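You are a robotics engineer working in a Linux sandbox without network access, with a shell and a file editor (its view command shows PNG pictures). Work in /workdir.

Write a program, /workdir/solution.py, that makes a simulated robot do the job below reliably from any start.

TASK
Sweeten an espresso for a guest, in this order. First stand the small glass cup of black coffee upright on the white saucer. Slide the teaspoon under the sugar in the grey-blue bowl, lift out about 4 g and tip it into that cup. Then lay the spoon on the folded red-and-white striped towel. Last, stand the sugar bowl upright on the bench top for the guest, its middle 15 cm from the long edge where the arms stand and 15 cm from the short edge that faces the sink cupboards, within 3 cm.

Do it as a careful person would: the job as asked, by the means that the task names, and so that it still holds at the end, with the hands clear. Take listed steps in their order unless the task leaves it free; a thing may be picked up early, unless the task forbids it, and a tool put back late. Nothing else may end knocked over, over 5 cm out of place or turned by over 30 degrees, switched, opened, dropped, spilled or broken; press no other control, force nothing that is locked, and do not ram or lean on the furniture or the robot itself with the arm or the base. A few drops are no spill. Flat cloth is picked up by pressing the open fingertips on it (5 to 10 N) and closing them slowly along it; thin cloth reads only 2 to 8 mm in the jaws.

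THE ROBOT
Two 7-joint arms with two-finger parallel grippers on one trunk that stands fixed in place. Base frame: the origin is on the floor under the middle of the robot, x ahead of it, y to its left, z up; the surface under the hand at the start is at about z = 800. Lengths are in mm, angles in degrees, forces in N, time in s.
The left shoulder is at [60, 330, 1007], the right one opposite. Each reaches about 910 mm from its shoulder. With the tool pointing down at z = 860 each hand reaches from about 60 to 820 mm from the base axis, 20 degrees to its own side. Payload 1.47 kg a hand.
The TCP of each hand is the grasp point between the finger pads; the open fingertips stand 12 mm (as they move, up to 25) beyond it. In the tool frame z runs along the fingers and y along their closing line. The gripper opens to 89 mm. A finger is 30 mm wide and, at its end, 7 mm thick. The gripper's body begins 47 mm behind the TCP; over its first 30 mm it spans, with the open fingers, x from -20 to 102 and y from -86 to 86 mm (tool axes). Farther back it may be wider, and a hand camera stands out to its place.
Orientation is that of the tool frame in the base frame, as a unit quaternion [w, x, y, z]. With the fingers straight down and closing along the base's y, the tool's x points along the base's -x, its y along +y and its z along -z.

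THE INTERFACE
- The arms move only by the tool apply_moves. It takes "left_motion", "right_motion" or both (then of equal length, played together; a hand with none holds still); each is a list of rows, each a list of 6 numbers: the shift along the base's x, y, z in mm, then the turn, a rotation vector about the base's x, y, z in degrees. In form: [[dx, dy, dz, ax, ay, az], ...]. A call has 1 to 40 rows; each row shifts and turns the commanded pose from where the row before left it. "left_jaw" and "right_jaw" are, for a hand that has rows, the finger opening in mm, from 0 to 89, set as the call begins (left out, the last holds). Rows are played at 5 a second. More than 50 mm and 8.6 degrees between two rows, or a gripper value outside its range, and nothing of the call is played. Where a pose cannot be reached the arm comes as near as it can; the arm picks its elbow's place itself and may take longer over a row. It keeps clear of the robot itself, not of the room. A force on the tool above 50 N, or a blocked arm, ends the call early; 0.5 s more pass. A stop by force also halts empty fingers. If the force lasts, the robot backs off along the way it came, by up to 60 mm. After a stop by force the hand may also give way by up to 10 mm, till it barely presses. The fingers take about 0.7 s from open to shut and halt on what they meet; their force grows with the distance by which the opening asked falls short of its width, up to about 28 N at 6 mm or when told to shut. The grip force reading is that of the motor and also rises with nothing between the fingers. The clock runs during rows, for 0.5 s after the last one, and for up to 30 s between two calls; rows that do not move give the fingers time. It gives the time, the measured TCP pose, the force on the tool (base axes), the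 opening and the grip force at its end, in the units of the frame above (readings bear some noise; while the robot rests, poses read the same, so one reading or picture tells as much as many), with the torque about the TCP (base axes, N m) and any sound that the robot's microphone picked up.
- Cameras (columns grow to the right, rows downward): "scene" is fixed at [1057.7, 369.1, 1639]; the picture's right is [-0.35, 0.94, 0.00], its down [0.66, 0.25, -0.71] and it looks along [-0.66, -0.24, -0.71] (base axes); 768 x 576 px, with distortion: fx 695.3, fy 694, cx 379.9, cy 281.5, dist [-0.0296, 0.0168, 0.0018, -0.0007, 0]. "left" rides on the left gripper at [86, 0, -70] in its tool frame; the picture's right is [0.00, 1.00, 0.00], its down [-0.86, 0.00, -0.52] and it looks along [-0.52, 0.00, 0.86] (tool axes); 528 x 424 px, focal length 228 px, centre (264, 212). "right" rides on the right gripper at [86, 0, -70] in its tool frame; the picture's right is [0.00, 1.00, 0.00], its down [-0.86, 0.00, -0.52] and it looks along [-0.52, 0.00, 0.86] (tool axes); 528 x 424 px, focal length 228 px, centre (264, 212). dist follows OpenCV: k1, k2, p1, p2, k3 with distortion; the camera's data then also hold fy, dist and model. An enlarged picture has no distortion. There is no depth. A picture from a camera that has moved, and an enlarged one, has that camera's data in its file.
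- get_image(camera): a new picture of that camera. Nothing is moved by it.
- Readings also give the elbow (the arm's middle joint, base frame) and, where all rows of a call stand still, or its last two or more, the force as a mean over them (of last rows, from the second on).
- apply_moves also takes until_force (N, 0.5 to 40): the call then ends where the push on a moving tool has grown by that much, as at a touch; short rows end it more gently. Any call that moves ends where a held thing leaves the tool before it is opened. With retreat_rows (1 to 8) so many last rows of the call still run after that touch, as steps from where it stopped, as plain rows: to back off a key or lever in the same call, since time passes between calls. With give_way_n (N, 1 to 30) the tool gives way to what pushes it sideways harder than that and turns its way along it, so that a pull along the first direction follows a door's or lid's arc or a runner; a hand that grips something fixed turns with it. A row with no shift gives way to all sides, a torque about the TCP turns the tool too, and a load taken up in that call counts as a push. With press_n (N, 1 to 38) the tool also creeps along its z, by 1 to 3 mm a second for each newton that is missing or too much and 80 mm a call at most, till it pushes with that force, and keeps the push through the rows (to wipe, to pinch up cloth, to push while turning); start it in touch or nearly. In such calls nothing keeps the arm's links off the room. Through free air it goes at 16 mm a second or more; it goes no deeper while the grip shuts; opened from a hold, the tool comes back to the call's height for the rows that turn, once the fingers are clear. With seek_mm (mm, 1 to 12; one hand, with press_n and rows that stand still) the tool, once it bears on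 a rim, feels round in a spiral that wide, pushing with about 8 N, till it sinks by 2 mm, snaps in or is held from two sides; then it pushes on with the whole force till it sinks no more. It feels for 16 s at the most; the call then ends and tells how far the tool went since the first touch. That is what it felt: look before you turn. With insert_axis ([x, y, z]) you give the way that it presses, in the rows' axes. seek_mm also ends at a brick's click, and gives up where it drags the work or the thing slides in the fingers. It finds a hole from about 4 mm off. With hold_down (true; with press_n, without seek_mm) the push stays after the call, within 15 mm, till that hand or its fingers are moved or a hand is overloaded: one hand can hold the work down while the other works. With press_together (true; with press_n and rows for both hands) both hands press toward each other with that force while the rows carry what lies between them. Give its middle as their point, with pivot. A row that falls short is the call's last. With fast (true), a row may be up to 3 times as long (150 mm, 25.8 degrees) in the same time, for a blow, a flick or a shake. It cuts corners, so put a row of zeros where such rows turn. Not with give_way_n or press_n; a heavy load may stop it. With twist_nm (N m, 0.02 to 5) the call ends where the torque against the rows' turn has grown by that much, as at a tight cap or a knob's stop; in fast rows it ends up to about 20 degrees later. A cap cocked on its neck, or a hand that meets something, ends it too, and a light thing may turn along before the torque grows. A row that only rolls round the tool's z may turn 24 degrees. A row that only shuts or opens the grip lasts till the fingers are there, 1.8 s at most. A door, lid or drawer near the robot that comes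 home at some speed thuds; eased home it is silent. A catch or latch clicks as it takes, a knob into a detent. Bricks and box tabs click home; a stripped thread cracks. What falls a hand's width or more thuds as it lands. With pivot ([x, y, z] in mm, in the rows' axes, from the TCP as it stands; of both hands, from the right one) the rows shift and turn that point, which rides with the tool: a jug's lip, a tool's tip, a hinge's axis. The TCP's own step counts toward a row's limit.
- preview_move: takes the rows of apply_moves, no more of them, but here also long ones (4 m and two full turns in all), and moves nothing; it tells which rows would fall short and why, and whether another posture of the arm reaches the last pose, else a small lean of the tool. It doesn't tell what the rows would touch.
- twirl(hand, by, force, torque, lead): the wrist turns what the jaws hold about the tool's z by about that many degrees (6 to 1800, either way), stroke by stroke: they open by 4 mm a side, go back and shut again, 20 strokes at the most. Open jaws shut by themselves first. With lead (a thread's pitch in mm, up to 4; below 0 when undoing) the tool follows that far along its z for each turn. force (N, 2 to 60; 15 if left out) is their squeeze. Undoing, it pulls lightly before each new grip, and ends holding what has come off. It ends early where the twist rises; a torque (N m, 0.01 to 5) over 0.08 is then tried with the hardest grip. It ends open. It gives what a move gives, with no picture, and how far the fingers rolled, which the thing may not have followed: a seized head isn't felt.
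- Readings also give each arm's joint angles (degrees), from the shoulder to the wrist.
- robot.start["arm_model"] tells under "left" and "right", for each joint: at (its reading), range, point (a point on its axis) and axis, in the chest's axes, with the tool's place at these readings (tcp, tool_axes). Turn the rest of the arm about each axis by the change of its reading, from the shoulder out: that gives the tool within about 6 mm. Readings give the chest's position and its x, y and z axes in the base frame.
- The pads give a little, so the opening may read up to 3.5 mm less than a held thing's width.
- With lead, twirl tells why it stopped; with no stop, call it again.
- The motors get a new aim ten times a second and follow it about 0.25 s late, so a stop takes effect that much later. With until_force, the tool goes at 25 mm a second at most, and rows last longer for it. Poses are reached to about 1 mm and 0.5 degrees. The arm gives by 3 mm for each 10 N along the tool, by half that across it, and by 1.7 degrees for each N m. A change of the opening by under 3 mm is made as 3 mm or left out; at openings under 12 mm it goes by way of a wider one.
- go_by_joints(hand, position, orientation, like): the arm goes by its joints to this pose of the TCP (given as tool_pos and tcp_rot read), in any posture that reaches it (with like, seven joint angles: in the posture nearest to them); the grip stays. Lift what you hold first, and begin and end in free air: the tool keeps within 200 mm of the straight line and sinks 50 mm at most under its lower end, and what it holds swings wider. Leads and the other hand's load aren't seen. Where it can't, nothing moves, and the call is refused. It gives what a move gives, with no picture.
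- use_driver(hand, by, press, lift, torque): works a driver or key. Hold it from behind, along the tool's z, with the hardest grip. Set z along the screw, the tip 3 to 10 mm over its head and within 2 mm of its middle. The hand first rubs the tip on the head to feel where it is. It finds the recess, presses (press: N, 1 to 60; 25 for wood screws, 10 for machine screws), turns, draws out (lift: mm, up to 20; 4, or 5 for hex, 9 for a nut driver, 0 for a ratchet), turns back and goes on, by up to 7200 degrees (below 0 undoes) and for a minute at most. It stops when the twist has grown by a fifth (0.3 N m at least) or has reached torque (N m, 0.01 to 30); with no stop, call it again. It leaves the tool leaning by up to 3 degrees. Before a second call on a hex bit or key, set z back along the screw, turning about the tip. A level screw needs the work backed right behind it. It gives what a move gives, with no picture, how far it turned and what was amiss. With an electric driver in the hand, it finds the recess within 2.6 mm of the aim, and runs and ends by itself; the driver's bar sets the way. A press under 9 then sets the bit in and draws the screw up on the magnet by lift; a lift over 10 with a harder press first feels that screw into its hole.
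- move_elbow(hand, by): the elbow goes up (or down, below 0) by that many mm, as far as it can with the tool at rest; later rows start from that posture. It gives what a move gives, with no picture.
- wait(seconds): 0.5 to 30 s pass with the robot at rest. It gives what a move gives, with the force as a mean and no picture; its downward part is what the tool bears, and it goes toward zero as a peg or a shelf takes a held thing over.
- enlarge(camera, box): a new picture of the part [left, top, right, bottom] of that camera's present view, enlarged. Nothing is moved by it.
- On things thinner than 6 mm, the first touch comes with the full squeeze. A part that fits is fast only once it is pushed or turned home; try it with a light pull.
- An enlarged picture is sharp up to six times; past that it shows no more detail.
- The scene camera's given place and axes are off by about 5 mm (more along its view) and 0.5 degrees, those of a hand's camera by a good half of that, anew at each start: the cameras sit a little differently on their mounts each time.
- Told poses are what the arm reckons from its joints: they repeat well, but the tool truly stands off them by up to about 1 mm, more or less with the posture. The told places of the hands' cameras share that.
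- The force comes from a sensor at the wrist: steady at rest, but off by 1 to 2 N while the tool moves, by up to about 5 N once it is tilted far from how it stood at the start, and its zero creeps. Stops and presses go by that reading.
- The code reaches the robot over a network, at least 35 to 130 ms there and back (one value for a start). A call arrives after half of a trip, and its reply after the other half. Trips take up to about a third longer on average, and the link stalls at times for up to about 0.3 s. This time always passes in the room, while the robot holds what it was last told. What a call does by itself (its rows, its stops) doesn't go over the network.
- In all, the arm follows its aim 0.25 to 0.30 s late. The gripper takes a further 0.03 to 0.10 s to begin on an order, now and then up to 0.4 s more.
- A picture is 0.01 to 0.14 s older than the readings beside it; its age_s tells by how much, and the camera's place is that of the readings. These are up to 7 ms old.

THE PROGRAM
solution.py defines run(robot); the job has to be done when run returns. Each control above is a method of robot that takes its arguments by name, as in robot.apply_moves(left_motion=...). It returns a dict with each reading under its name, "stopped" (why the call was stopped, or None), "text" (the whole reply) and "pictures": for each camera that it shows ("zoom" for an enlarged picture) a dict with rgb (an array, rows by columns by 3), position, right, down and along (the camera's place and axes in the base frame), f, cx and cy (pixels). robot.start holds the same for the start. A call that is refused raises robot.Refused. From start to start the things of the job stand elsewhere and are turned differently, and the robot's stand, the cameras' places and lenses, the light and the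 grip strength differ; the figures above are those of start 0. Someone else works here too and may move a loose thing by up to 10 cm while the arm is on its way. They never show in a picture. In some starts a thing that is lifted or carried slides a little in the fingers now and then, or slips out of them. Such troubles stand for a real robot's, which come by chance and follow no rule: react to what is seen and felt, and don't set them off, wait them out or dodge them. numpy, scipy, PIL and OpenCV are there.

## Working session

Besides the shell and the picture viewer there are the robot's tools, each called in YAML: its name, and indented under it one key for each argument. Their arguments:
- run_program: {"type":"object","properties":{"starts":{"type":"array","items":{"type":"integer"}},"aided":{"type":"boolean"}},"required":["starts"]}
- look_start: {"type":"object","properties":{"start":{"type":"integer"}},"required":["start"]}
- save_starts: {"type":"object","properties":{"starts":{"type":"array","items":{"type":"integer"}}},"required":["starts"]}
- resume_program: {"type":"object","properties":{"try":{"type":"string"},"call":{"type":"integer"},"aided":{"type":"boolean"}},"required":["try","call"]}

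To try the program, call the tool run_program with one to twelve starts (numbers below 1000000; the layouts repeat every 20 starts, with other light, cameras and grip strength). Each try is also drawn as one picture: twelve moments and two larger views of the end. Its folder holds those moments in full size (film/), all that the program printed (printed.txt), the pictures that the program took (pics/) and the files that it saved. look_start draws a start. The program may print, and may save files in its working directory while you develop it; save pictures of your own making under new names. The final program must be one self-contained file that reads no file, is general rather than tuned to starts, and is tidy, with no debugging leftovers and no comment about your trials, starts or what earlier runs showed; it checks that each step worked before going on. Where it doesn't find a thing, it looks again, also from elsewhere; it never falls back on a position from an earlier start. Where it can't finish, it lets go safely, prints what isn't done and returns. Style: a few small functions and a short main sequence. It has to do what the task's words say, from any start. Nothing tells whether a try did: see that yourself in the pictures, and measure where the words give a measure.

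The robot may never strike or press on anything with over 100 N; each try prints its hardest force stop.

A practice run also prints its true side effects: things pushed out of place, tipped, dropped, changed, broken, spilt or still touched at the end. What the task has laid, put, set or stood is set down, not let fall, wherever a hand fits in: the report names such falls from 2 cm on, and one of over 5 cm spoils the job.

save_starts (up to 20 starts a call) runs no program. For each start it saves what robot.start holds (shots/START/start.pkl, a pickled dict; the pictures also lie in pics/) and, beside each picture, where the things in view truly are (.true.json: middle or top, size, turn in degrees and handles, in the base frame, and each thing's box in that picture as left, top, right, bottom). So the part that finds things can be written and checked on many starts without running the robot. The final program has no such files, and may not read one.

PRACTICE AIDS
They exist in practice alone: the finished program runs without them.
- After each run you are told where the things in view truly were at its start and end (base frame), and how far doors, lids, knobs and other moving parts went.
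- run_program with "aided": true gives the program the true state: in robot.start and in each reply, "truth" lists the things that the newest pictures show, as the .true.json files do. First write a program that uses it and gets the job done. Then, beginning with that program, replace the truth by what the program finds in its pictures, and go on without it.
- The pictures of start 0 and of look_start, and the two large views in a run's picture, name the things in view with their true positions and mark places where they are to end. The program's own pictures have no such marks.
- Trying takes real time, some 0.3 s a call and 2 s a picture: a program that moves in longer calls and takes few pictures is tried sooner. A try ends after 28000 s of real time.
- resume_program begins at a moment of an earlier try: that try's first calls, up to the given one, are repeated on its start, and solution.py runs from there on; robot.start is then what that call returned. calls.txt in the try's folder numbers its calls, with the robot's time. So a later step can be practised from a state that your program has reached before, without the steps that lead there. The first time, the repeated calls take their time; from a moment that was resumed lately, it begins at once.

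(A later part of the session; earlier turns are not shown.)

View /workdir/view/rec.png

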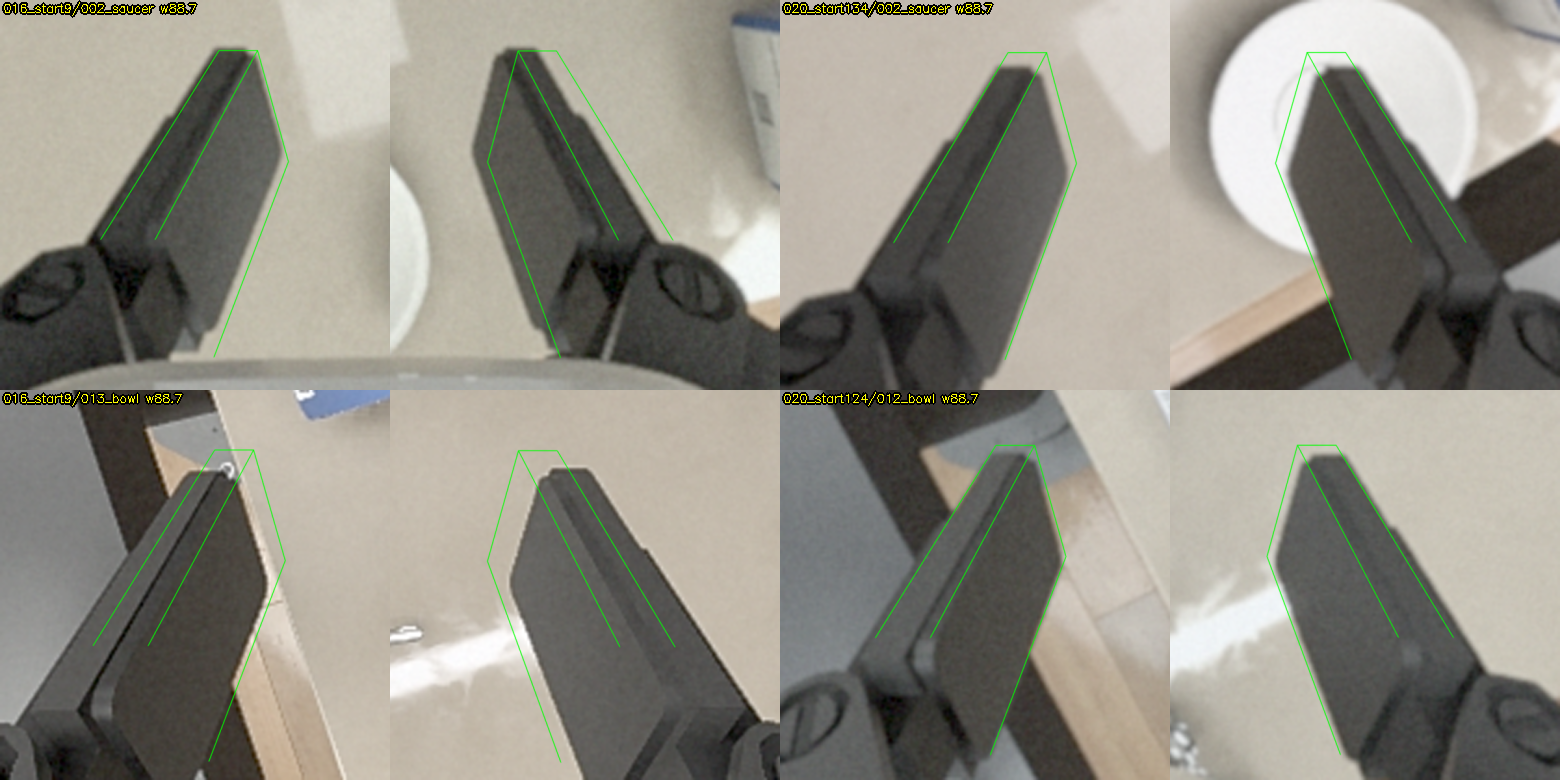

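```bash
cd /workdir && ls && wc -l src/*.py && cat src/arm.py && cat src/job.py
```

```text
exp
pics
runs
shots
solution.py
src
start0
tools
view
   34 src/aided.py
  194 src/arm.py
   32 src/benchpour.py
   23 src/debug.py
   92 src/fit.py
  352 src/job.py
   84 src/see.py
  811 total
"""Sweetens an espresso: cup onto the saucer, a spoon of sugar into it, spoon onto the towel, bowl to the guest."""
from contextlib import suppress

import cv2
import numpy as np
from scipy.spatial.transform import Rotation

BENCH = 800.0
SHOULDER = {"left": np.array([60.0, 330.0]), "right": np.array([60.0, -330.0])}


class Trouble(Exception):
    """A step that could not be completed."""


# ---------------------------------------------------------------- poses

def shift(x=0.0, y=0.0, z=0.0):
    pose = np.eye(4)
    pose[:3, 3] = x, y, z
    return pose


def turn(axis, degrees):
    pose = np.eye(4)
    pose[:3, :3] = Rotation.from_euler(axis, degrees, degrees=True).as_matrix()
    return pose


def place(xy, z, heading=0.0, pitch=0.0):
    """A frame at (xy, z) whose x axis has this heading and dips by pitch."""
    return shift(xy[0], xy[1], z) @ turn("z", heading) @ turn("y", pitch)


def tool(lean=0.0):
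    """Fingers down, camera ahead, the hand leaning back by so many degrees."""
    return turn("y", -lean) @ turn("x", 180)


def apply(pose, points):
    return np.asarray(points, float) @ pose[:3, :3].T + pose[:3, 3]


def wrap(degrees):
    return (degrees + 180) % 360 - 180


def bearing(vector):
    return np.degrees(np.arctan2(vector[1], vector[0]))


def unit(heading):
    return np.array([np.cos(np.radians(heading)), np.sin(np.radians(heading))])


def heading_of(pose):
    """Heading of a tool pose: where its camera side faces, from its closing line."""
    return wrap(bearing(pose[:2, 1]) + 90)


def difference(start, end):
    spin = Rotation.from_matrix(end[:3, :3] @ start[:3, :3].T).as_rotvec(degrees=True)
    return np.r_[end[:3, 3] - start[:3, 3], spin]


def within(start, end, millimetres, degrees):
    step = difference(start, end)
    return np.linalg.norm(step[:3]) < millimetres and np.linalg.norm(step[3:]) < degrees


def advance(pose, step):
    out = pose.copy()
    out[:3, 3] += step[:3]
    out[:3, :3] = Rotation.from_rotvec(step[3:], degrees=True).as_matrix() @ pose[:3, :3]
    return out


# ---------------------------------------------------------------- arms

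CAMERA = shift(86, 0, -70)


class Arm:
    def __init__(self, robot, side, readings):
        self.robot, self.side, self.readings = robot, side, readings
        self.aim = self.pose
        self.load = self.taken_at = None

    def read(self, name):
        return self.readings[f"{self.side}_{name}"]

    @property
    def pose(self):
        w, x, y, z = self.read("tcp_rot")
        pose = shift(*self.read("tool_pos"))
        pose[:3, :3] = Rotation.from_quat([x, y, z, w]).as_matrix()
        return pose

    def holding(self):
        """What is in the hand, if it has not slipped out."""
        if self.read("width") < 1.5 or f"{self.side} hand): the held thing left" in str(self.readings.get("stopped")):
            self.load = None
        return self.load

    def play(self, rows, jaw=None, **options):
        """Plays rows; returns why they were stopped, or None."""
        if jaw is not None:
            options[f"{self.side}_jaw"] = float(jaw)
        for first in range(0, len(rows), 40):
            options[f"{self.side}_motion"] = np.asarray(rows[first:first + 40], float).tolist()
            self.readings.update(self.robot.apply_moves(**options))
            if self.readings["stopped"]:
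                break
        return self.readings["stopped"]

    def follow(self, poses, speed=200.0, spin=40.0, rest=0, **options):
        """Goes through the poses at mm/s and degrees/s; returns why it stopped, or None."""
        rows, at, load = [], self.aim, self.load
        for pose in poses:
            step = difference(at, pose)
            seconds = max(np.linalg.norm(step[:3]) / speed, np.linalg.norm(step[3:]) / spin)
            count = max(1, int(np.ceil(5 * seconds - 0.05)))
            rows += [step / count] * count
            at = pose
        stopped = self.play(rows + [np.zeros(6)] * rest, **options)
        arrived = not stopped and within(at, self.pose, 2.5, 1.5)
        self.aim = advance(at, 0.4 * difference(at, self.pose)) if arrived else self.pose
        if load and not self.holding():
            raise Trouble(f"the {load} slipped out of the {self.side} hand")
        return stopped

    def move(self, *poses, **options):
        """Goes through free air and makes sure of arriving."""
        if self.follow(poses, **options) or not within(poses[-1], self.pose, 6, 4):
            raise Trouble(f"the {self.side} hand did not get where it was sent")

    def rise(self, height, **options):
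        self.move(shift(z=height) @ self.aim, **options)

    def touch_down(self, depth, force, speed=10.0):
        """Goes straight down until it meets something."""
        if not self.follow([shift(z=-depth) @ self.aim], speed=speed, until_force=force):
            raise Trouble(f"the {self.side} hand met nothing on its way down")

    def swing(self, goal, **options):
        """Goes to a pose far off, turning the way round that the wrist's last joint allows."""
        start = self.aim
        here, there = self.reach(start[:2, 3]), self.reach(goal[:2, 3])
        joint = self.read("joint angles")[6] * (1 if self.side == "left" else -1)
        wound = joint + wrap(heading_of(start) - here - joint)
        sweep = 0.0 if within(start, goal, 30, 20) else wrap(heading_of(goal) - there) + there - wound - here
        rest = difference(start, turn("z", -sweep) @ goal)
        way = []
        for part in np.linspace(0, 1, int(abs(sweep) / 30) + 2)[1:]:
            pose = turn("z", sweep * part) @ advance(start, rest * part)
            pose[:3, 3] = start[:3, 3] + part * (goal[:3, 3] - start[:3, 3])
            way.append(pose)
        self.move(*way, **options)

    def take(self, thing, narrowest, widest):
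        """Shuts the fingers on a thing of known width."""
        self.play([np.zeros(6)] * 2, jaw=0)
        if not narrowest < self.read("width") < widest:
            raise Trouble(f"the {self.side} hand did not get the {thing}")
        self.load, self.taken_at = thing, self.aim

    def release(self, opening):
        self.load = None
        self.play([np.zeros(6)] * 2, jaw=opening)

    def reach(self, xy):
        """The bearing of a place from the shoulder."""
        return bearing(xy - SHOULDER[self.side])

    def room(self, xy, overhang):
        """How far a hand at xy must turn aside for its wrist, so far behind, to have room beside the shoulder."""
        far = np.linalg.norm(xy - SHOULDER[self.side])
        return np.degrees(np.arccos(np.clip((far ** 2 + overhang ** 2 - 340 ** 2) / (2 * far * overhang), -1, 1)))

    def outward(self, xy, overhang):
        """A heading at xy that keeps the wrist on the arm's own side."""
        return self.reach(xy) + self.room(xy, overhang) * (1 if self.side == "right" else -1)

    def picture(self):
        return self.robot.get_image(camera=self.side)["pictures"][self.side]

    def close_up(self, point, radius):
        """An enlarged picture of what lies within radius of a point."""
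        ray = apply(np.linalg.inv(self.pose @ CAMERA @ turn("y", -31)), point)
        size, scale = np.array([528.0, 424.0]), 228.0 / max(ray[2], 1.0)
        half = np.clip(scale * radius / size[1], 1 / 12, 0.5) * size
        middle = np.clip(size / 2 + scale * np.array([ray[1], -ray[0]]), half, size - half)
        box = [int(round(edge)) for edge in np.r_[middle - half, middle + half]]
        return self.robot.enlarge(camera=self.side, box=box)["pictures"]["zoom"]


# ---------------------------------------------------------------- the job

CUP_GRIP = shift(-3, 0, 58) @ tool(35)
PICK_GRIP = shift(0, 0, 25.5) @ tool()
SCOOP_GRIP = shift(-52, 0, 1.5) @ tool(65) @ shift(z=-10)
RIM_GRIP = shift(0, -44, 54) @ tool()
TIP = shift(70, 0, 10)

VIEWS = {
    "corner of the bench": [((600, -290), 0, 0), ((520, -380), 10, 40), ((640, -200), 0, 0, 1220)],
    "saucer": [((540, 280),), ((600, 120),), ((540, 460),), ((440, 200),)],
    "cup": [((640, 320),), ((640, 160),), ((620, 480),), ((480, 250),)],
    "sugar bowl": [((470, -130),), ((470, -290),), ((560, 0),)],
    "spoon": [((470, -290),), ((620, -150),), ((420, -140),), ((600, -380),)],
    "towel": [((620, -140),), ((580, -320),), ((580, 0),)],
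}
PARKED = {"left": (480, 360), "right": (480, -330)}


class Job:
    def __init__(self, robot):
        readings = dict(robot.start)
        self.left, self.right = Arm(robot, "left", readings), Arm(robot, "right", readings)
        self.goal = self.cup = self.bowl = self.spoon = None
        self.sugar = "in the bowl"


def look_from(arm, xy, lean=28.0, heading=None, z=1150.0):
    """Takes the hand's camera to a place over the bench; at a lean of 31 degrees it looks straight down."""
    heading = arm.outward(np.array(xy), 165) if heading is None else heading
    arm.swing(place(xy, z, heading) @ tool(lean) @ np.linalg.inv(CAMERA))


def search(arm, thing, see):
    for view in VIEWS[thing]:
        look_from(arm, *view)
        found = see(arm)
        if found is not None:
            return found
    raise Trouble(f"the {thing} was not found")


def come_down(arm, thing, see, target, grasp, heights, **options):
    """Closes in on a thing, looking at every height, and starts over if it has been moved."""
    level = 0
    for _ in range(5 * len(heights)):
        pose = shift(z=heights[level]) @ grasp(target)
        if level == 0:
            arm.swing(pose, **options)
        else:
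            arm.move(pose, speed=80, **({"until_force": 8} if level == len(heights) - 1 else {}))
        seen = see(arm, target)
        if seen is not None and within(grasp(target), grasp(seen), *((30, 25) if level == 0 else (6, 10))):
            level += 1
        elif seen is not None or level > 0:
            arm.rise(heights[0] - heights[level], speed=80)
            level = 0
        else:
            break
        target = target if seen is None else seen
        if level == len(heights):
            return target
    raise Trouble(f"the {thing} was lost from sight")


def survey(job):
    job.goal = search(job.right, "corner of the bench", see_corner) + 150


def cup_grasp(arm, cup):
    """Leans the hand away from the machines, with its closing line clear of the handle and its wrist bent."""
    headings = arm.reach(cup[:2, 3]) + np.r_[-60:-21, 22:61]
    off_handle = np.abs(wrap(2 * (headings - bearing(cup[:2, 0])))) / 2
    cost = np.abs(headings - heading_of(arm.aim)) + 20 * np.maximum(off_handle - 30, 0)
    return place(cup[:2, 3], cup[2, 3], headings[np.argmin(cost)]) @ CUP_GRIP


def seat_cup(job):
    arm = job.left
    saucer, cup = search(arm, "saucer", see_saucer), search(arm, "cup", see_cup)
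    come_down(arm, "cup", see_cup, cup, lambda cup: cup_grasp(arm, cup), (130, 50, 0), jaw=82)
    arm.take("cup", 51, 59)
    arm.rise(BENCH + 32 - cup[2, 3], speed=40)
    side = np.sign(heading_of(arm.aim) - arm.reach(arm.aim[:2, 3]))

    def over(xy):
        return place(xy, BENCH + 6, arm.reach(xy) + side * max(38, arm.room(xy, 140))) @ CUP_GRIP

    saucer = come_down(arm, "saucer", see_saucer, saucer, over, (26,), speed=80, spin=25)
    arm.move(shift(z=26) @ over(saucer), shift(z=12) @ over(saucer), speed=40)
    arm.touch_down(22, force=4)
    arm.release(82)
    arm.rise(110, speed=100)
    cup, saucer = see_cup(arm, place(saucer, BENCH + 6)), see_saucer(arm, saucer)
    if cup is None or saucer is None or np.linalg.norm(cup[:2, 3] - saucer) > 10:
        raise Trouble("the cup does not stand in the middle of the saucer")
    job.cup = cup[:2, 3]
    look_from(arm, PARKED["left"])


def pick_spoon(job):
    arm = job.right

    def grasp(spoon):
        reach = arm.reach(spoon[:2, 3])
        return place(spoon[:2, 3], spoon[2, 3], reach + np.clip(wrap(bearing(spoon[:2, 0]) - reach), -170, 170)) @ PICK_GRIP

    spoon = come_down(arm, "spoon", see_spoon, search(arm, "spoon", see_spoon), grasp, (120, 45, 20), jaw=22)
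    arm.move(shift(z=19) @ grasp(spoon))
    arm.touch_down(26, force=3, speed=12)
    arm.rise(0.5)
    arm.take("spoon", 4.5, 9)
    arm.rise(22, speed=60)
    heading = heading_of(arm.aim) + arm.reach(job.goal) - arm.reach(spoon[:2, 3])
    arm.move(place(job.goal, spoon[2, 3] + 22, heading) @ PICK_GRIP, speed=100)


def meeting(job):
    """Where the spoon changes hands: low over the place that is kept free for the bowl."""
    return place(job.goal, BENCH + 38, -65, 28)


def hand_over(job):
    left, right, meet = job.left, job.right, meeting(job)
    right.swing(place(job.goal, BENCH + 22, -65) @ PICK_GRIP)
    left.swing(shift(0, 60, 100) @ meet @ SCOOP_GRIP @ shift(z=-70), jaw=24)
    left.move(meet @ SCOOP_GRIP @ shift(z=-70))
    right.move(meet @ PICK_GRIP)
    left.move(meet @ SCOOP_GRIP, speed=60)
    left.take("spoon", 6, 11)
    right.release(24)
    right.move(right.aim @ shift(z=-40), shift(0, -100, 100) @ right.aim @ shift(z=-40))
    job.spoon = np.linalg.inv(SCOOP_GRIP)
    left.rise(70, speed=60)
    check_spoon(job)


def check_spoon(job):
    """Measures how the spoon sits in the left hand."""
    held = see_held_spoon(job.left, job.spoon)
    if held is None:
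        raise Trouble("the spoon is not seen in the left hand")
    job.spoon = held


def spoon_at(job, frame, ahead, height, pitch, aside=0.0, roll=0.0):
    """The left hand's pose that has the spoon's tip at a place in a vessel's frame."""
    tip = frame @ place((ahead, aside), height, 0, pitch) @ turn("x", roll)
    return tip @ np.linalg.inv(job.spoon @ TIP)


def scoop(job, rim, lift_pitch):
    """Feels for the bowl's bottom, slides the spoon along it and lifts it out at a pitch that limits the heap."""
    arm = job.left
    arm.move(*[spoon_at(job, rim, *step) for step in ((-14, 5, 60), (-18, -12, 64), (-12, -38, 63))], speed=50, spin=25)
    arm.touch_down(24, force=1.2, speed=4)
    bottom = (arm.pose @ job.spoon @ TIP)[2, 3] - rim[2, 3]
    log('bottom', bottom)
    way = [(-8, bottom + 2, 61), (5, bottom + 1.5, 53), (18, bottom + 1.5, 46), (28, bottom + 3.5, 41),
           (31, bottom + 8, max(lift_pitch, 38)), (29, -25, lift_pitch), (26, -8, lift_pitch), (22, -2, 14)]
    arm.move(*[spoon_at(job, rim, *step) for step in way], speed=20, spin=15)


def fill_spoon(job):
    left, right = job.left, job.right
    lift_pitch = 37.0
    for attempt in range(6):
        left.swing(spoon_at(job, place(job.bowl, BOWL_RIM, -90), -20, 60, 35), speed=100, spin=25)
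        bowl = see_bowl(left, place(job.bowl, BOWL_RIM - 58))
        if bowl is None:
            raise Trouble("the sugar bowl was lost from sight")
        job.bowl = bowl[:2, 3]
        rim = place(job.bowl, BOWL_RIM, -90)
        eye = place(job.bowl - (192, 0), BOWL_RIM + 73, 180) @ tool(-12) @ np.linalg.inv(CAMERA)
        if attempt == 0:
            right.swing(shift(0, -170, 80) @ eye, jaw=89)
        right.move(eye)
        scoop(job, rim, lift_pitch)
        left.move(spoon_at(job, rim, 22, -4, 12, aside=-10, roll=-15), speed=20, spin=15, rest=2)
        grams = see_grams(right, left.pose @ job.spoon)
        log('grams', grams, 'pitch', lift_pitch)
        if abs(grams - 4) < 0.55 + 0.12 * attempt:
            left.move(spoon_at(job, rim, 20, 5, 10), spoon_at(job, rim, 20, 35, 0), speed=30, spin=15)
            job.sugar = "on the spoon"
            right.move(shift(0, -170, 80) @ eye)
            return
        lift_pitch = np.clip(lift_pitch + np.clip(2 * (grams - 4), -3, 3), 30, 41)
        left.move(*[spoon_at(job, rim, *step) for step in ((8, -10, 30), (0, -20, 70), (-20, 30, 60))], speed=40, spin=25)
        check_spoon(job)
    raise Trouble("no spoonful came near enough to 4 g")


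def pour(job):
    arm = job.left
    for _ in range(4):
        mouth = place(job.cup, BENCH + 82, arm.outward(job.cup, 344))
        arm.move(spoon_at(job, mouth, 14, 65, 0), speed=70, spin=15)
        check_spoon(job)
        cup = see_cup(arm, place(job.cup, BENCH + 6))
        if cup is None:
            raise Trouble("the cup was lost from sight")
        moved, job.cup = np.linalg.norm(cup[:2, 3] - job.cup), cup[:2, 3]
        if moved < 10:
            break
    mouth[:2, 3] = job.cup
    way = [(14, 20, 0), (12, 9, 15), (9, -1, 30), (7, -9, 45), (5, -13, 60), (2, -13, 82)]
    arm.move(*[spoon_at(job, mouth, *step) for step in way], speed=30, spin=15, rest=3)
    arm.move(spoon_at(job, mouth, 2, 20, 70), spoon_at(job, mouth, 0, 65, 30), speed=60, spin=30)
    if see_sugar_left(arm, job.spoon):
        raise Trouble("sugar is left on the spoon")
    job.sugar = "in the cup"


def sweeten(job):
    if not job.left.holding():
        job.sugar = "in the bowl"
        job.bowl = search(job.right, "sugar bowl", see_bowl)[:2, 3]
        pick_spoon(job)
        hand_over(job)
    if job.sugar == "in the bowl":
        fill_spoon(job)
    pour(job)


def hand_back(job):
    left, right, meet = job.left, job.right, meeting(job)
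    grasp = meet @ shift(z=-6) @ PICK_GRIP
    right.swing(shift(0, -100, 100) @ grasp @ shift(z=-40), jaw=24)
    left.move(shift(z=110) @ meet @ np.linalg.inv(job.spoon), speed=120, spin=25)
    left.move(shift(z=10) @ meet @ np.linalg.inv(job.spoon), speed=80)
    check_spoon(job)
    left.move(meet @ np.linalg.inv(job.spoon))
    right.move(grasp @ shift(z=-40))
    right.move(grasp, speed=40)
    right.take("spoon", 4.5, 9)
    left.release(24)
    left.move(left.aim @ shift(z=-70))
    right.move(place(job.goal, BENCH + 22, -65) @ PICK_GRIP)
    right.taken_at = shift(z=-22) @ right.aim
    left.move(shift(0, 60, 100) @ left.aim)
    look_from(left, PARKED["left"])


def lay_spoon(job):
    arm = job.right
    towel = search(arm, "towel", see_towel)
    if job.left.holding():
        hand_back(job)
    else:
        pick_spoon(job)
    heading = arm.reach(towel)
    arm.swing(place(job.goal + (70, 0), BENCH + 34, heading) @ PICK_GRIP, speed=100)

    def over(xy):
        short = np.clip(np.linalg.norm(xy - SHOULDER["right"]) - 695, 0, 45)
        return place(xy - short * unit(heading), BENCH + 17, heading, -7) @ PICK_GRIP

    towel = come_down(arm, "towel", see_towel, towel, over, (20,), speed=100)
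    arm.move(shift(z=20) @ over(towel), speed=60)
    arm.touch_down(32, force=3)
    arm.release(22)
    laid = place(arm.pose[:2, 3], BENCH + 16, heading)
    arm.rise(30, speed=80)
    arm.move(shift(*-25 * unit(heading), 60) @ arm.aim)
    spoon, towel = see_spoon(arm, laid), see_towel(arm, towel)
    if spoon is None or towel is None or np.linalg.norm(spoon[:2, 3] - towel) > 55:
        raise Trouble("the spoon does not lie on the towel")


def serve_bowl(job):
    arm = job.right
    bowl = search(arm, "sugar bowl", see_bowl)

    def pinch(bowl):
        return place(bowl[:2, 3], bowl[2, 3], 90) @ RIM_GRIP

    come_down(arm, "sugar bowl", see_bowl, bowl, pinch, (110, 40, 0), jaw=30)
    arm.take("sugar bowl", 4, 11)
    arm.rise(15, speed=40)
    goal = pinch(place(job.goal, BENCH))
    arm.move(shift(z=arm.aim[2, 3] - goal[2, 3]) @ goal, shift(z=15) @ goal, speed=80)
    arm.touch_down(25, force=5)
    arm.release(30)
    arm.rise(110, speed=80)
    bowl = see_bowl(arm, place(job.goal, BENCH))
    if bowl is None or np.linalg.norm(bowl[:2, 3] - job.goal) > 15:
        raise Trouble("the sugar bowl does not stand in its place")


def put_back(arm):
    """Sets what the hand holds down where it was taken."""
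    home = arm.taken_at
    top = max(arm.aim[2, 3], home[2, 3] + 25)
    arm.rise(top - arm.aim[2, 3], speed=60)
    arm.swing(shift(z=top - home[2, 3]) @ home, speed=80, spin=25)
    arm.move(shift(z=12) @ home, speed=60)
    arm.touch_down(35, force=4)


def withdraw(arm):
    """Leaves a hand empty and out of the way."""
    with suppress(Trouble):
        if arm.holding():
            put_back(arm)
    with suppress(Trouble):
        arm.release(min(89, arm.read("width") + 24))
        arm.rise(max(0, 1010 - arm.aim[2, 3]), speed=100)
        look_from(arm, PARKED[arm.side])


def recover(job):
    """Makes ready for another attempt; the left hand keeps the spoon."""
    if job.left.holding() == "spoon":
        with suppress(Trouble):
            job.left.rise(max(0, BOWL_RIM + 40 - (job.left.aim @ job.spoon @ TIP)[2, 3]), speed=40)
    else:
        withdraw(job.left)
    withdraw(job.right)


def attempt(job, step, tries):
    for _ in range(tries):
        try:
            log('STEP', step.__name__)
            step(job)
            return True
        except Trouble as trouble:
            print(f"{trouble}.".capitalize())
            log('TROUBLE', trouble)
            recover(job)
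    return False


STEPS = [
    (survey, 2, "find the bench's corner"),
    (seat_cup, 5, "stand the cup on the saucer"),
    (sweeten, 9, "tip the sugar into the cup"),
    (lay_spoon, 7, "lay the spoon on the towel"),
    (serve_bowl, 5, "stand the sugar bowl in its place"),
]


def run(robot):
    job = Job(robot)
    for index, (step, tries, _) in enumerate(STEPS):
        if not attempt(job, step, tries):
            withdraw(job.left)
            print("Not done:", "; ".join(words for _, _, words in STEPS[index:]))
            return
    print("The job is done.")
```

```bash
cd /workdir && cat src/fit.py src/see.py src/debug.py src/aided.py; cat tools/v.py tools/rec.py tools/mk.sh
```

```text
# ---------------------------------------------------------------- fitting outlines to pictures

def project(picture, points):
    """Pixel places, as column + 1j * row, of points in the base frame."""
    ray = (points - picture["position"]) @ np.array([picture["right"], picture["down"], picture["along"]]).T
    return (ray[..., 0] + 1j * ray[..., 1]) * picture["f"] / np.maximum(ray[..., 2], 1) + picture["cx"] + 1j * picture["cy"]


def sample(image, pixels):
    """The image's values at these pixels, zero outside it."""
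    padded = np.pad(image, 1)
    return padded[np.clip(pixels.imag + 1, 0, image.shape[0] + 1).astype(int),
                  np.clip(pixels.real + 1, 0, image.shape[1] + 1).astype(int)]


def smooth(image, sigma):
    return cv2.GaussianBlur(np.float32(image), (0, 0), sigma)


def edge_field(picture, sigma):
    """For each pixel the doubled direction of the edge there, of length 1 where it is clear."""
    image = smooth(np.log(picture["rgb"] + 25.0), 0.7)
    across, down = cv2.Sobel(image, -1, 1, 0), cv2.Sobel(image, -1, 0, 1)
    xx, yy, xy = (smooth(product.sum(2), sigma) for product in (across ** 2, down ** 2, across * down))
    power = xx + yy
    crest = cv2.dilate(power, np.ones((int(2 * sigma) * 2 + 1,) * 2))
    return (yy - xx - 2j * xy) / (np.sqrt(power * crest) + 6 * np.percentile(power, 25) + 0.01)


def line(*points):
    """The straight pieces between successive points."""
    points = np.array(points, float)
    return np.stack([points[:-1], points[1:]], 1)


def ring(radius, height, count=28):
    return line(*[(*radius * unit(angle), height) for angle in np.linspace(0, 360, count + 1)])


def posed(frame, steps, points):
    """The points under each step (x, y, z, heading, pitch, roll) from a frame."""
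    spins = frame[:3, :3] @ Rotation.from_euler("ZYX", steps[:, 3:], degrees=True).as_matrix()
    return points @ spins.transpose(0, 2, 1) + apply(frame, steps[:, :3])[:, None]


def grid(x=0, y=0, z=0, heading=0, pitch=0, roll=0):
    return np.stack(np.meshgrid(x, y, z, heading, pitch, roll), -1).reshape(-1, 6).astype(float)


def span(half, step):
    return np.arange(-half, half + step / 2, step)


def rate(picture, field, outlines, marks, frame, steps):
    """For every step, from 0 to 1: how well all outlines lie on edges and all marks on their shades."""
    scores = []
    for some in np.array_split(steps, len(steps) // 4000 + 1):
        score = 1.0
        for outline in outlines:
            ends = project(picture, posed(frame, some, outline.reshape(-1, 3)))
            along = np.conj(ends[:, 1::2] - ends[:, ::2]) ** 2
            match = sample(field, (ends[:, 1::2] + ends[:, ::2]) / 2) * along / (np.abs(along) + 1e-9)
            score = score * np.maximum(match.real.mean(1), 0.01) ** (1 / len(outlines))
        for shade, points in marks:
            score = score * sample(shade, project(picture, posed(frame, some, points.reshape(-1, 3)))).mean(1)
        scores.append(score)
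    return np.concatenate(scores)


def fit(picture, outlines, frame, steps, marks=()):
    """Refines a grid of steps from a frame to the pose where the outlines fit best; gives it with its score."""
    spread = np.array([np.ptp(column) / max(len(np.unique(column)) - 1, 1) for column in steps.T])
    spread[2] = 0
    pixels = picture["f"] / np.linalg.norm(frame[:3, 3] - picture["position"])
    chance = np.random.default_rng(0)
    for sigma in np.geomspace(max(1.2, 0.4 * pixels * spread[:2].max()), 1.0, 5):
        scores = rate(picture, edge_field(picture, sigma), outlines, marks, frame, steps)
        best = np.argsort(-scores)[:60]
        step, score, spread = steps[best[0]], scores[best[0]], spread * 0.55
        steps = np.r_[steps[best], np.repeat(steps[best], 25, 0) + chance.normal(size=(25 * len(best), 6)) * spread]
    return frame @ place(step[:2], step[2], step[3], step[4]) @ turn("x", step[5]), score


def scan(picture, outlines, pitch, marks=(), **others):
    """Fits outlines anywhere on the bench in a picture, from a grid so many mm apart."""
    frame = place(picture["position"] + picture["along"] * (picture["position"][2] - BENCH), BENCH)
    half = 1.2 * (picture["position"][2] - BENCH)
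    steps = grid(span(half, pitch), span(half, pitch), **others)
    inside = sample(np.ones(picture["rgb"].shape[:2], bool), project(picture, apply(frame, steps[:, :3])))
    return fit(picture, outlines, frame, steps[inside], marks)


# ---------------------------------------------------------------- the things

SPOON_EDGE = np.array([(-70, 1.5, 2), (-66, 4.2, 1.5), (-55, 4.4, 1.5), (-43, 4, 2.5), (-31, 3.5, 4), (-19, 3, 5.5),
                       (-7, 2.5, 8), (5, 2.1, 10.5), (14, 1.8, 12.5), (22, 1.9, 12.5), (24, 3, 12), (26, 6.5, 11),
                       (30, 10.3, 9.5), (35, 12.8, 8.3), (40, 14, 7.5), (45, 14.4, 7.2), (50, 14, 7.2), (55, 12.7, 7.6),
                       (60, 10.7, 8.2), (65, 7.7, 9), (69, 3.8, 9.8), (70, 0, 10)])
HANDLE, SCOOP = (np.r_[line(*part), line(*part * (1, -1, 1))] for part in (SPOON_EDGE[:10], SPOON_EDGE[10:]))
CUP = [ring(26.3, 75.5), ring(22.5, 28)]
CUP_HANDLE = [line(*[(x, y, 62) for x in range(32, 51, 3)]) for y in (-3.2, 3.2)] + [line((50, -2.5, 60), (50, 0, 60), (50, 2.5, 60))]
SAUCER = [ring(75, 19, 40), ring(31.5, 5)]
BOWL = [np.r_[ring(46.2, 58), ring(43, 58)]]
BOX_HEIGHT, BOWL_HEIGHT = 54, 58


def ramp(values, low, high):
    return np.clip((values - low) / (high - low), 0, 1)


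def tones(picture):
    """The logarithms of red, green and blue, relative to the picture's prevailing colour."""
    logs = smooth(np.log(picture["rgb"] + 10.0), 0.8)
    return np.moveaxis(logs - np.median(logs[:260].reshape(-1, 3), 0), 2, 0)


def see_corner(arm):
    """The pose of the bench's corner between the long edge at the arms and the short edge on their right."""
    picture = arm.picture()
    red, green, blue = tones(picture)
    step = smooth(red - 2 * blue, 2) - smooth(red - 2 * blue, 10)
    top, floor = ramp(red - blue, 0.25, 0.1) * ramp(green, -0.7, -0.4) * ramp(step, 0.02, -0.02), ramp(step, 0, 0.04)
    edges = [line(*[(far, 0, 0) for far in range(0, 241, 15)]), line(*[(0, far, 0) for far in range(0, 241, 15)])]
    marks = [(top, edges[0] + (0, 9, 0)), (floor, edges[0] - (0, 9, 0)), (top, edges[1] + (9, 0, 0)), (floor, edges[1] - (9, 0, 0))]
    pose, score = scan(picture, edges, 5, marks, heading=(-2, 0, 2))
    log('see corner', score)
    return pose if score > 0.15 else None


def cup_marks(picture):
    dark = ramp(tones(picture)[1], -0.4, -1.0)
    return [(dark, ring(12, 28, 10)), (1 - dark, ring(33, 76, 12))]


def see_cup(arm, near=None):
    """The cup's foot, with the x axis along its handle."""
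    if near is None:
        picture = arm.picture()
        near, _ = scan(picture, CUP, 3, cup_marks(picture))
    picture = arm.close_up(apply(near, (0, 0, 60)), 62)
    pose, score = fit(picture, CUP, near, grid(span(24, 1.5), span(24, 1.5)), cup_marks(picture))
    handle, s2 = fit(picture, CUP_HANDLE, pose, grid(heading=span(180, 2)))
    log('see cup', score, s2)
    return (handle if s2 > 0.3 else pose) if score > 0.2 else None


def see_saucer(arm, near=None):
    if near is None:
        picture = arm.picture()
        near = scan(picture, SAUCER, 3, [(ramp(tones(picture)[2], -0.3, 0.2), ring(55, 12, 12))])[0][:2, 3]
    pose, score = fit(arm.close_up((*near, BENCH + 20), 105), SAUCER[:1], place(near, BENCH), grid(span(24, 1.5), span(24, 1.5)))
    log('see saucer', score)
    return pose[:2, 3] if score > 0.2 else None


def bowl_marks(picture):
    red, _, blue = tones(picture)
    return [(ramp(blue - red, 0.05, 0.25), ring(44.5, 58, 12))]


def towel_fit(picture):
    red, green, blue = tones(picture)
    stripe = ramp(red - green - 1.5 * np.abs(green - blue), 0.15, 0.45)
    def lines(places): return np.array([(x, y, 16) for x in places for y in range(-70, 71, 28)], float)
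    border = [line(*[(x, y, 14) for x in range(-72, 73, 18)]) for y in (-78, 78)]
    return scan(picture, [np.concatenate(border)], 6, [(stripe, lines((-67, -32.5, 0, 32.5, 67))), (1 - stripe, lines((-50, -17, 17, 50)))], heading=range(0, 180, 6))


def spoon_marks(picture):
    red, green, blue = tones(picture)
    busy = smooth(np.abs(green - smooth(green, 2)), 1.5)
    metal = ramp(busy, 0.01, 0.06) * ramp(np.abs(red - green), 0.3, 0.15)
    return [(metal, SPOON_EDGE[2:10] * (1, 0, 1)), (metal, SPOON_EDGE[12:20] * (1, 0, 1)),
            (ramp(green, -0.9, -0.5), np.r_[SPOON_EDGE[::3] + (0, 9, 0), SPOON_EDGE[::3] * (1, -1, 1) - (0, 9, 0)])]

import pickle as _pk
np.set_printoptions(precision=1, suppress=True, linewidth=200)
_f = open('log.txt', 'w')
def log(*a): print(*a, file=_f, flush=True)
ALL = {}
def T(rd):
    t = rd.get('truth')
    if t is not None:
        t = t['things'] if isinstance(t, dict) else t
        ALL.update({x['name']: x for x in t})
    return ALL
_play = Arm.play
def _logged(a, rows, jaw=None, **o):
    s = _play(a, rows, jaw, **o); T(a.readings); p = a.pose
    log('  ', a.readings['t'], a.side[0], p[:3, 3].round(0), 'h', round(heading_of(p)), 'F', a.read('force'), 'w', a.read('width'), np.round(a.read('joint angles')).astype(int), 'ez', round(a.read('elbow')[2]), s and s[:80] or '')
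    return s
Arm.play = _logged
_n = [0]
def record(arm, tag, picture, **extra):
    p = dict(picture); p['rgb'] = cv2.imencode('.png', p['rgb'])[1]
    _n[0] += 1
    _pk.dump(dict(tag=tag, side=arm.side, picture=p, pose=arm.pose, width=arm.read('width'), holding=arm.load, truth=dict(ALL), t=arm.readings['t'], **extra), open(f'rec{_n[0]:03d}_{tag}.pkl', 'wb'))

BOWL_RIM = 912.0
def _look(arm, tag, point, radius, near):
    if near is None or tag in ('towel',):
        r = arm.robot.get_image(camera=arm.side); T(r); record(arm, tag, r['pictures'][arm.side], near=near)
    if radius: record(arm, tag + 'Z', arm.close_up(point(), radius), near=near)
def _t(name): return ALL[name]
def see_corner(arm):
    T(arm.robot.start); _look(arm, 'corner', None, 0, None); return np.array(_t('sugar box')['centre'][:2]) + [-120, -380]
def _cup():
    t = _t('small glass cup'); return place(np.array(t['centre'][:2]) - 13 * unit(t['yaw']), t['foot_top_z'][0], t['yaw'])
def see_cup(arm, near=None):
    _look(arm, 'cup', lambda: apply(_cup() if near is None else near, [0, 0, 60]), 62, near); return _cup()
def see_saucer(arm, near=None):
    _look(arm, 'saucer', lambda: np.r_[_t('saucer')['centre'][:2] if near is None else near, 820], 105, near); return np.array(_t('saucer')['centre'][:2])
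def _bowl():
    t = _t('sugar bowl'); return place(t['centre'], t['foot_top_z'][0])
def see_bowl(arm, near=None):
    _look(arm, 'bowl', lambda: apply(_bowl() if near is None else near, [0, 0, 58]), 75, near); return _bowl()
def _spoon():
    t = _t('teaspoon'); return place(t['centre'], BENCH if t['foot_top_z'][0] < 808 else 816, t['yaw'])
def see_spoon(arm, near=None):
    _look(arm, 'spoon', lambda: apply(_spoon() if near is None else near, [10, 0, 8]), 95, near); return _spoon()
def see_towel(arm, near=None):
    _look(arm, 'towel', None, 0, near); return np.array(_t('folded tea towel')['centre'][:2])
def see_held_spoon(arm, held):
    record(arm, 'held', arm.close_up(apply(arm.pose @ held, [42, 0, 10]), 30), held=held)
    t = _t('teaspoon'); c = apply(np.linalg.inv(arm.pose), t['centre']); log('held centre', c, 'tilt', t['tilt'])
    c = apply(SCOOP_GRIP, c); pitch = -np.degrees((c[2] - 7) / 52)
    return np.linalg.inv(SCOOP_GRIP) @ shift(-52 + c[0]) @ turn('y', pitch) @ shift(52) if abs(pitch) > 2 else np.linalg.inv(SCOOP_GRIP)
def see_grams(arm, spoon):
    record(arm, 'grams', arm.close_up(apply(spoon, [47, 0, 12]), 28), spoon=spoon); return 4.0
def see_sugar_left(arm, held):
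    record(arm, 'left', arm.close_up(apply(arm.pose @ held, [42, 0, 10]), 30), held=held); return False
import sys,time; sys.path.insert(0,'/workdir/tools')
from rec import *
exec(''.join(open(f'/workdir/src/{p}.py').read() for p in('arm','fit','see')))
np.set_printoptions(precision=2,suppress=True,linewidth=200)
def tcup(r): t=r['truth']['small glass cup']; return place(np.array(t['centre'][:2])-13*unit(t['yaw']),t['foot_top_z'][0],t['yaw'])
def tsaucer(r): return place(r['truth']['saucer']['centre'],800)
def tbowl(r): t=r['truth']['sugar bowl']; return place(t['centre'],t['foot_top_z'][0])
def tspoon(r): t=r['truth']['teaspoon']; return place(t['centre'],800 if t['foot_top_z'][0]<808 else 816,t['yaw'])
def ttowel(r): t=r['truth']['folded tea towel']; return place(t['centre'],800,t['yaw'])
def draw(im,p,outline,pose,col=(0,255,0)):
    e=project(p,apply(pose,outline.reshape(-1,3)))-.5-.5j
    for a,b in zip(e[::2],e[1::2]): cv2.line(im,(int(a.real*8),int(a.imag*8)),(int(b.real*8),int(b.imag*8)),col,1,cv2.LINE_AA,3)
    return im
import sys, glob, pickle, cv2, numpy as np
sys.path.insert(0,'/workdir/tools')
from mont import mont
def get(f):
    r=pickle.load(open(f,'rb')); r['picture']['rgb']=cv2.imdecode(r['picture']['rgb'],1); r['file']=f
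    r['name']=f.split('/')[-2]+'/'+f.split('/')[-1][3:-4]; return r
def recs(tag,runs='*'): 
    for f in sorted(glob.glob(f'/workdir/runs/{runs}/rec*_{tag}.pkl')): yield get(f)
def label(im,s,sc=1):
    im=cv2.resize(im,None,fx=sc,fy=sc,interpolation=cv2.INTER_AREA) if sc!=1 else im.copy()
    cv2.putText(im,s,(3,12),0,0.4,(0,0,0),3); cv2.putText(im,s,(3,12),0,0.4,(255,255,0),1); return im
if __name__=='__main__':
    mont([label(r['picture']['rgb'],r['name'],float(sys.argv[4])) for r in recs(sys.argv[2],sys.argv[1])],int(sys.argv[3]),'rec')
#!/bin/sh
cd /workdir; for p in "$@"; do cat src/$p.py; done > solution.py; python -c "import solution" ; rm -f log.txt
```

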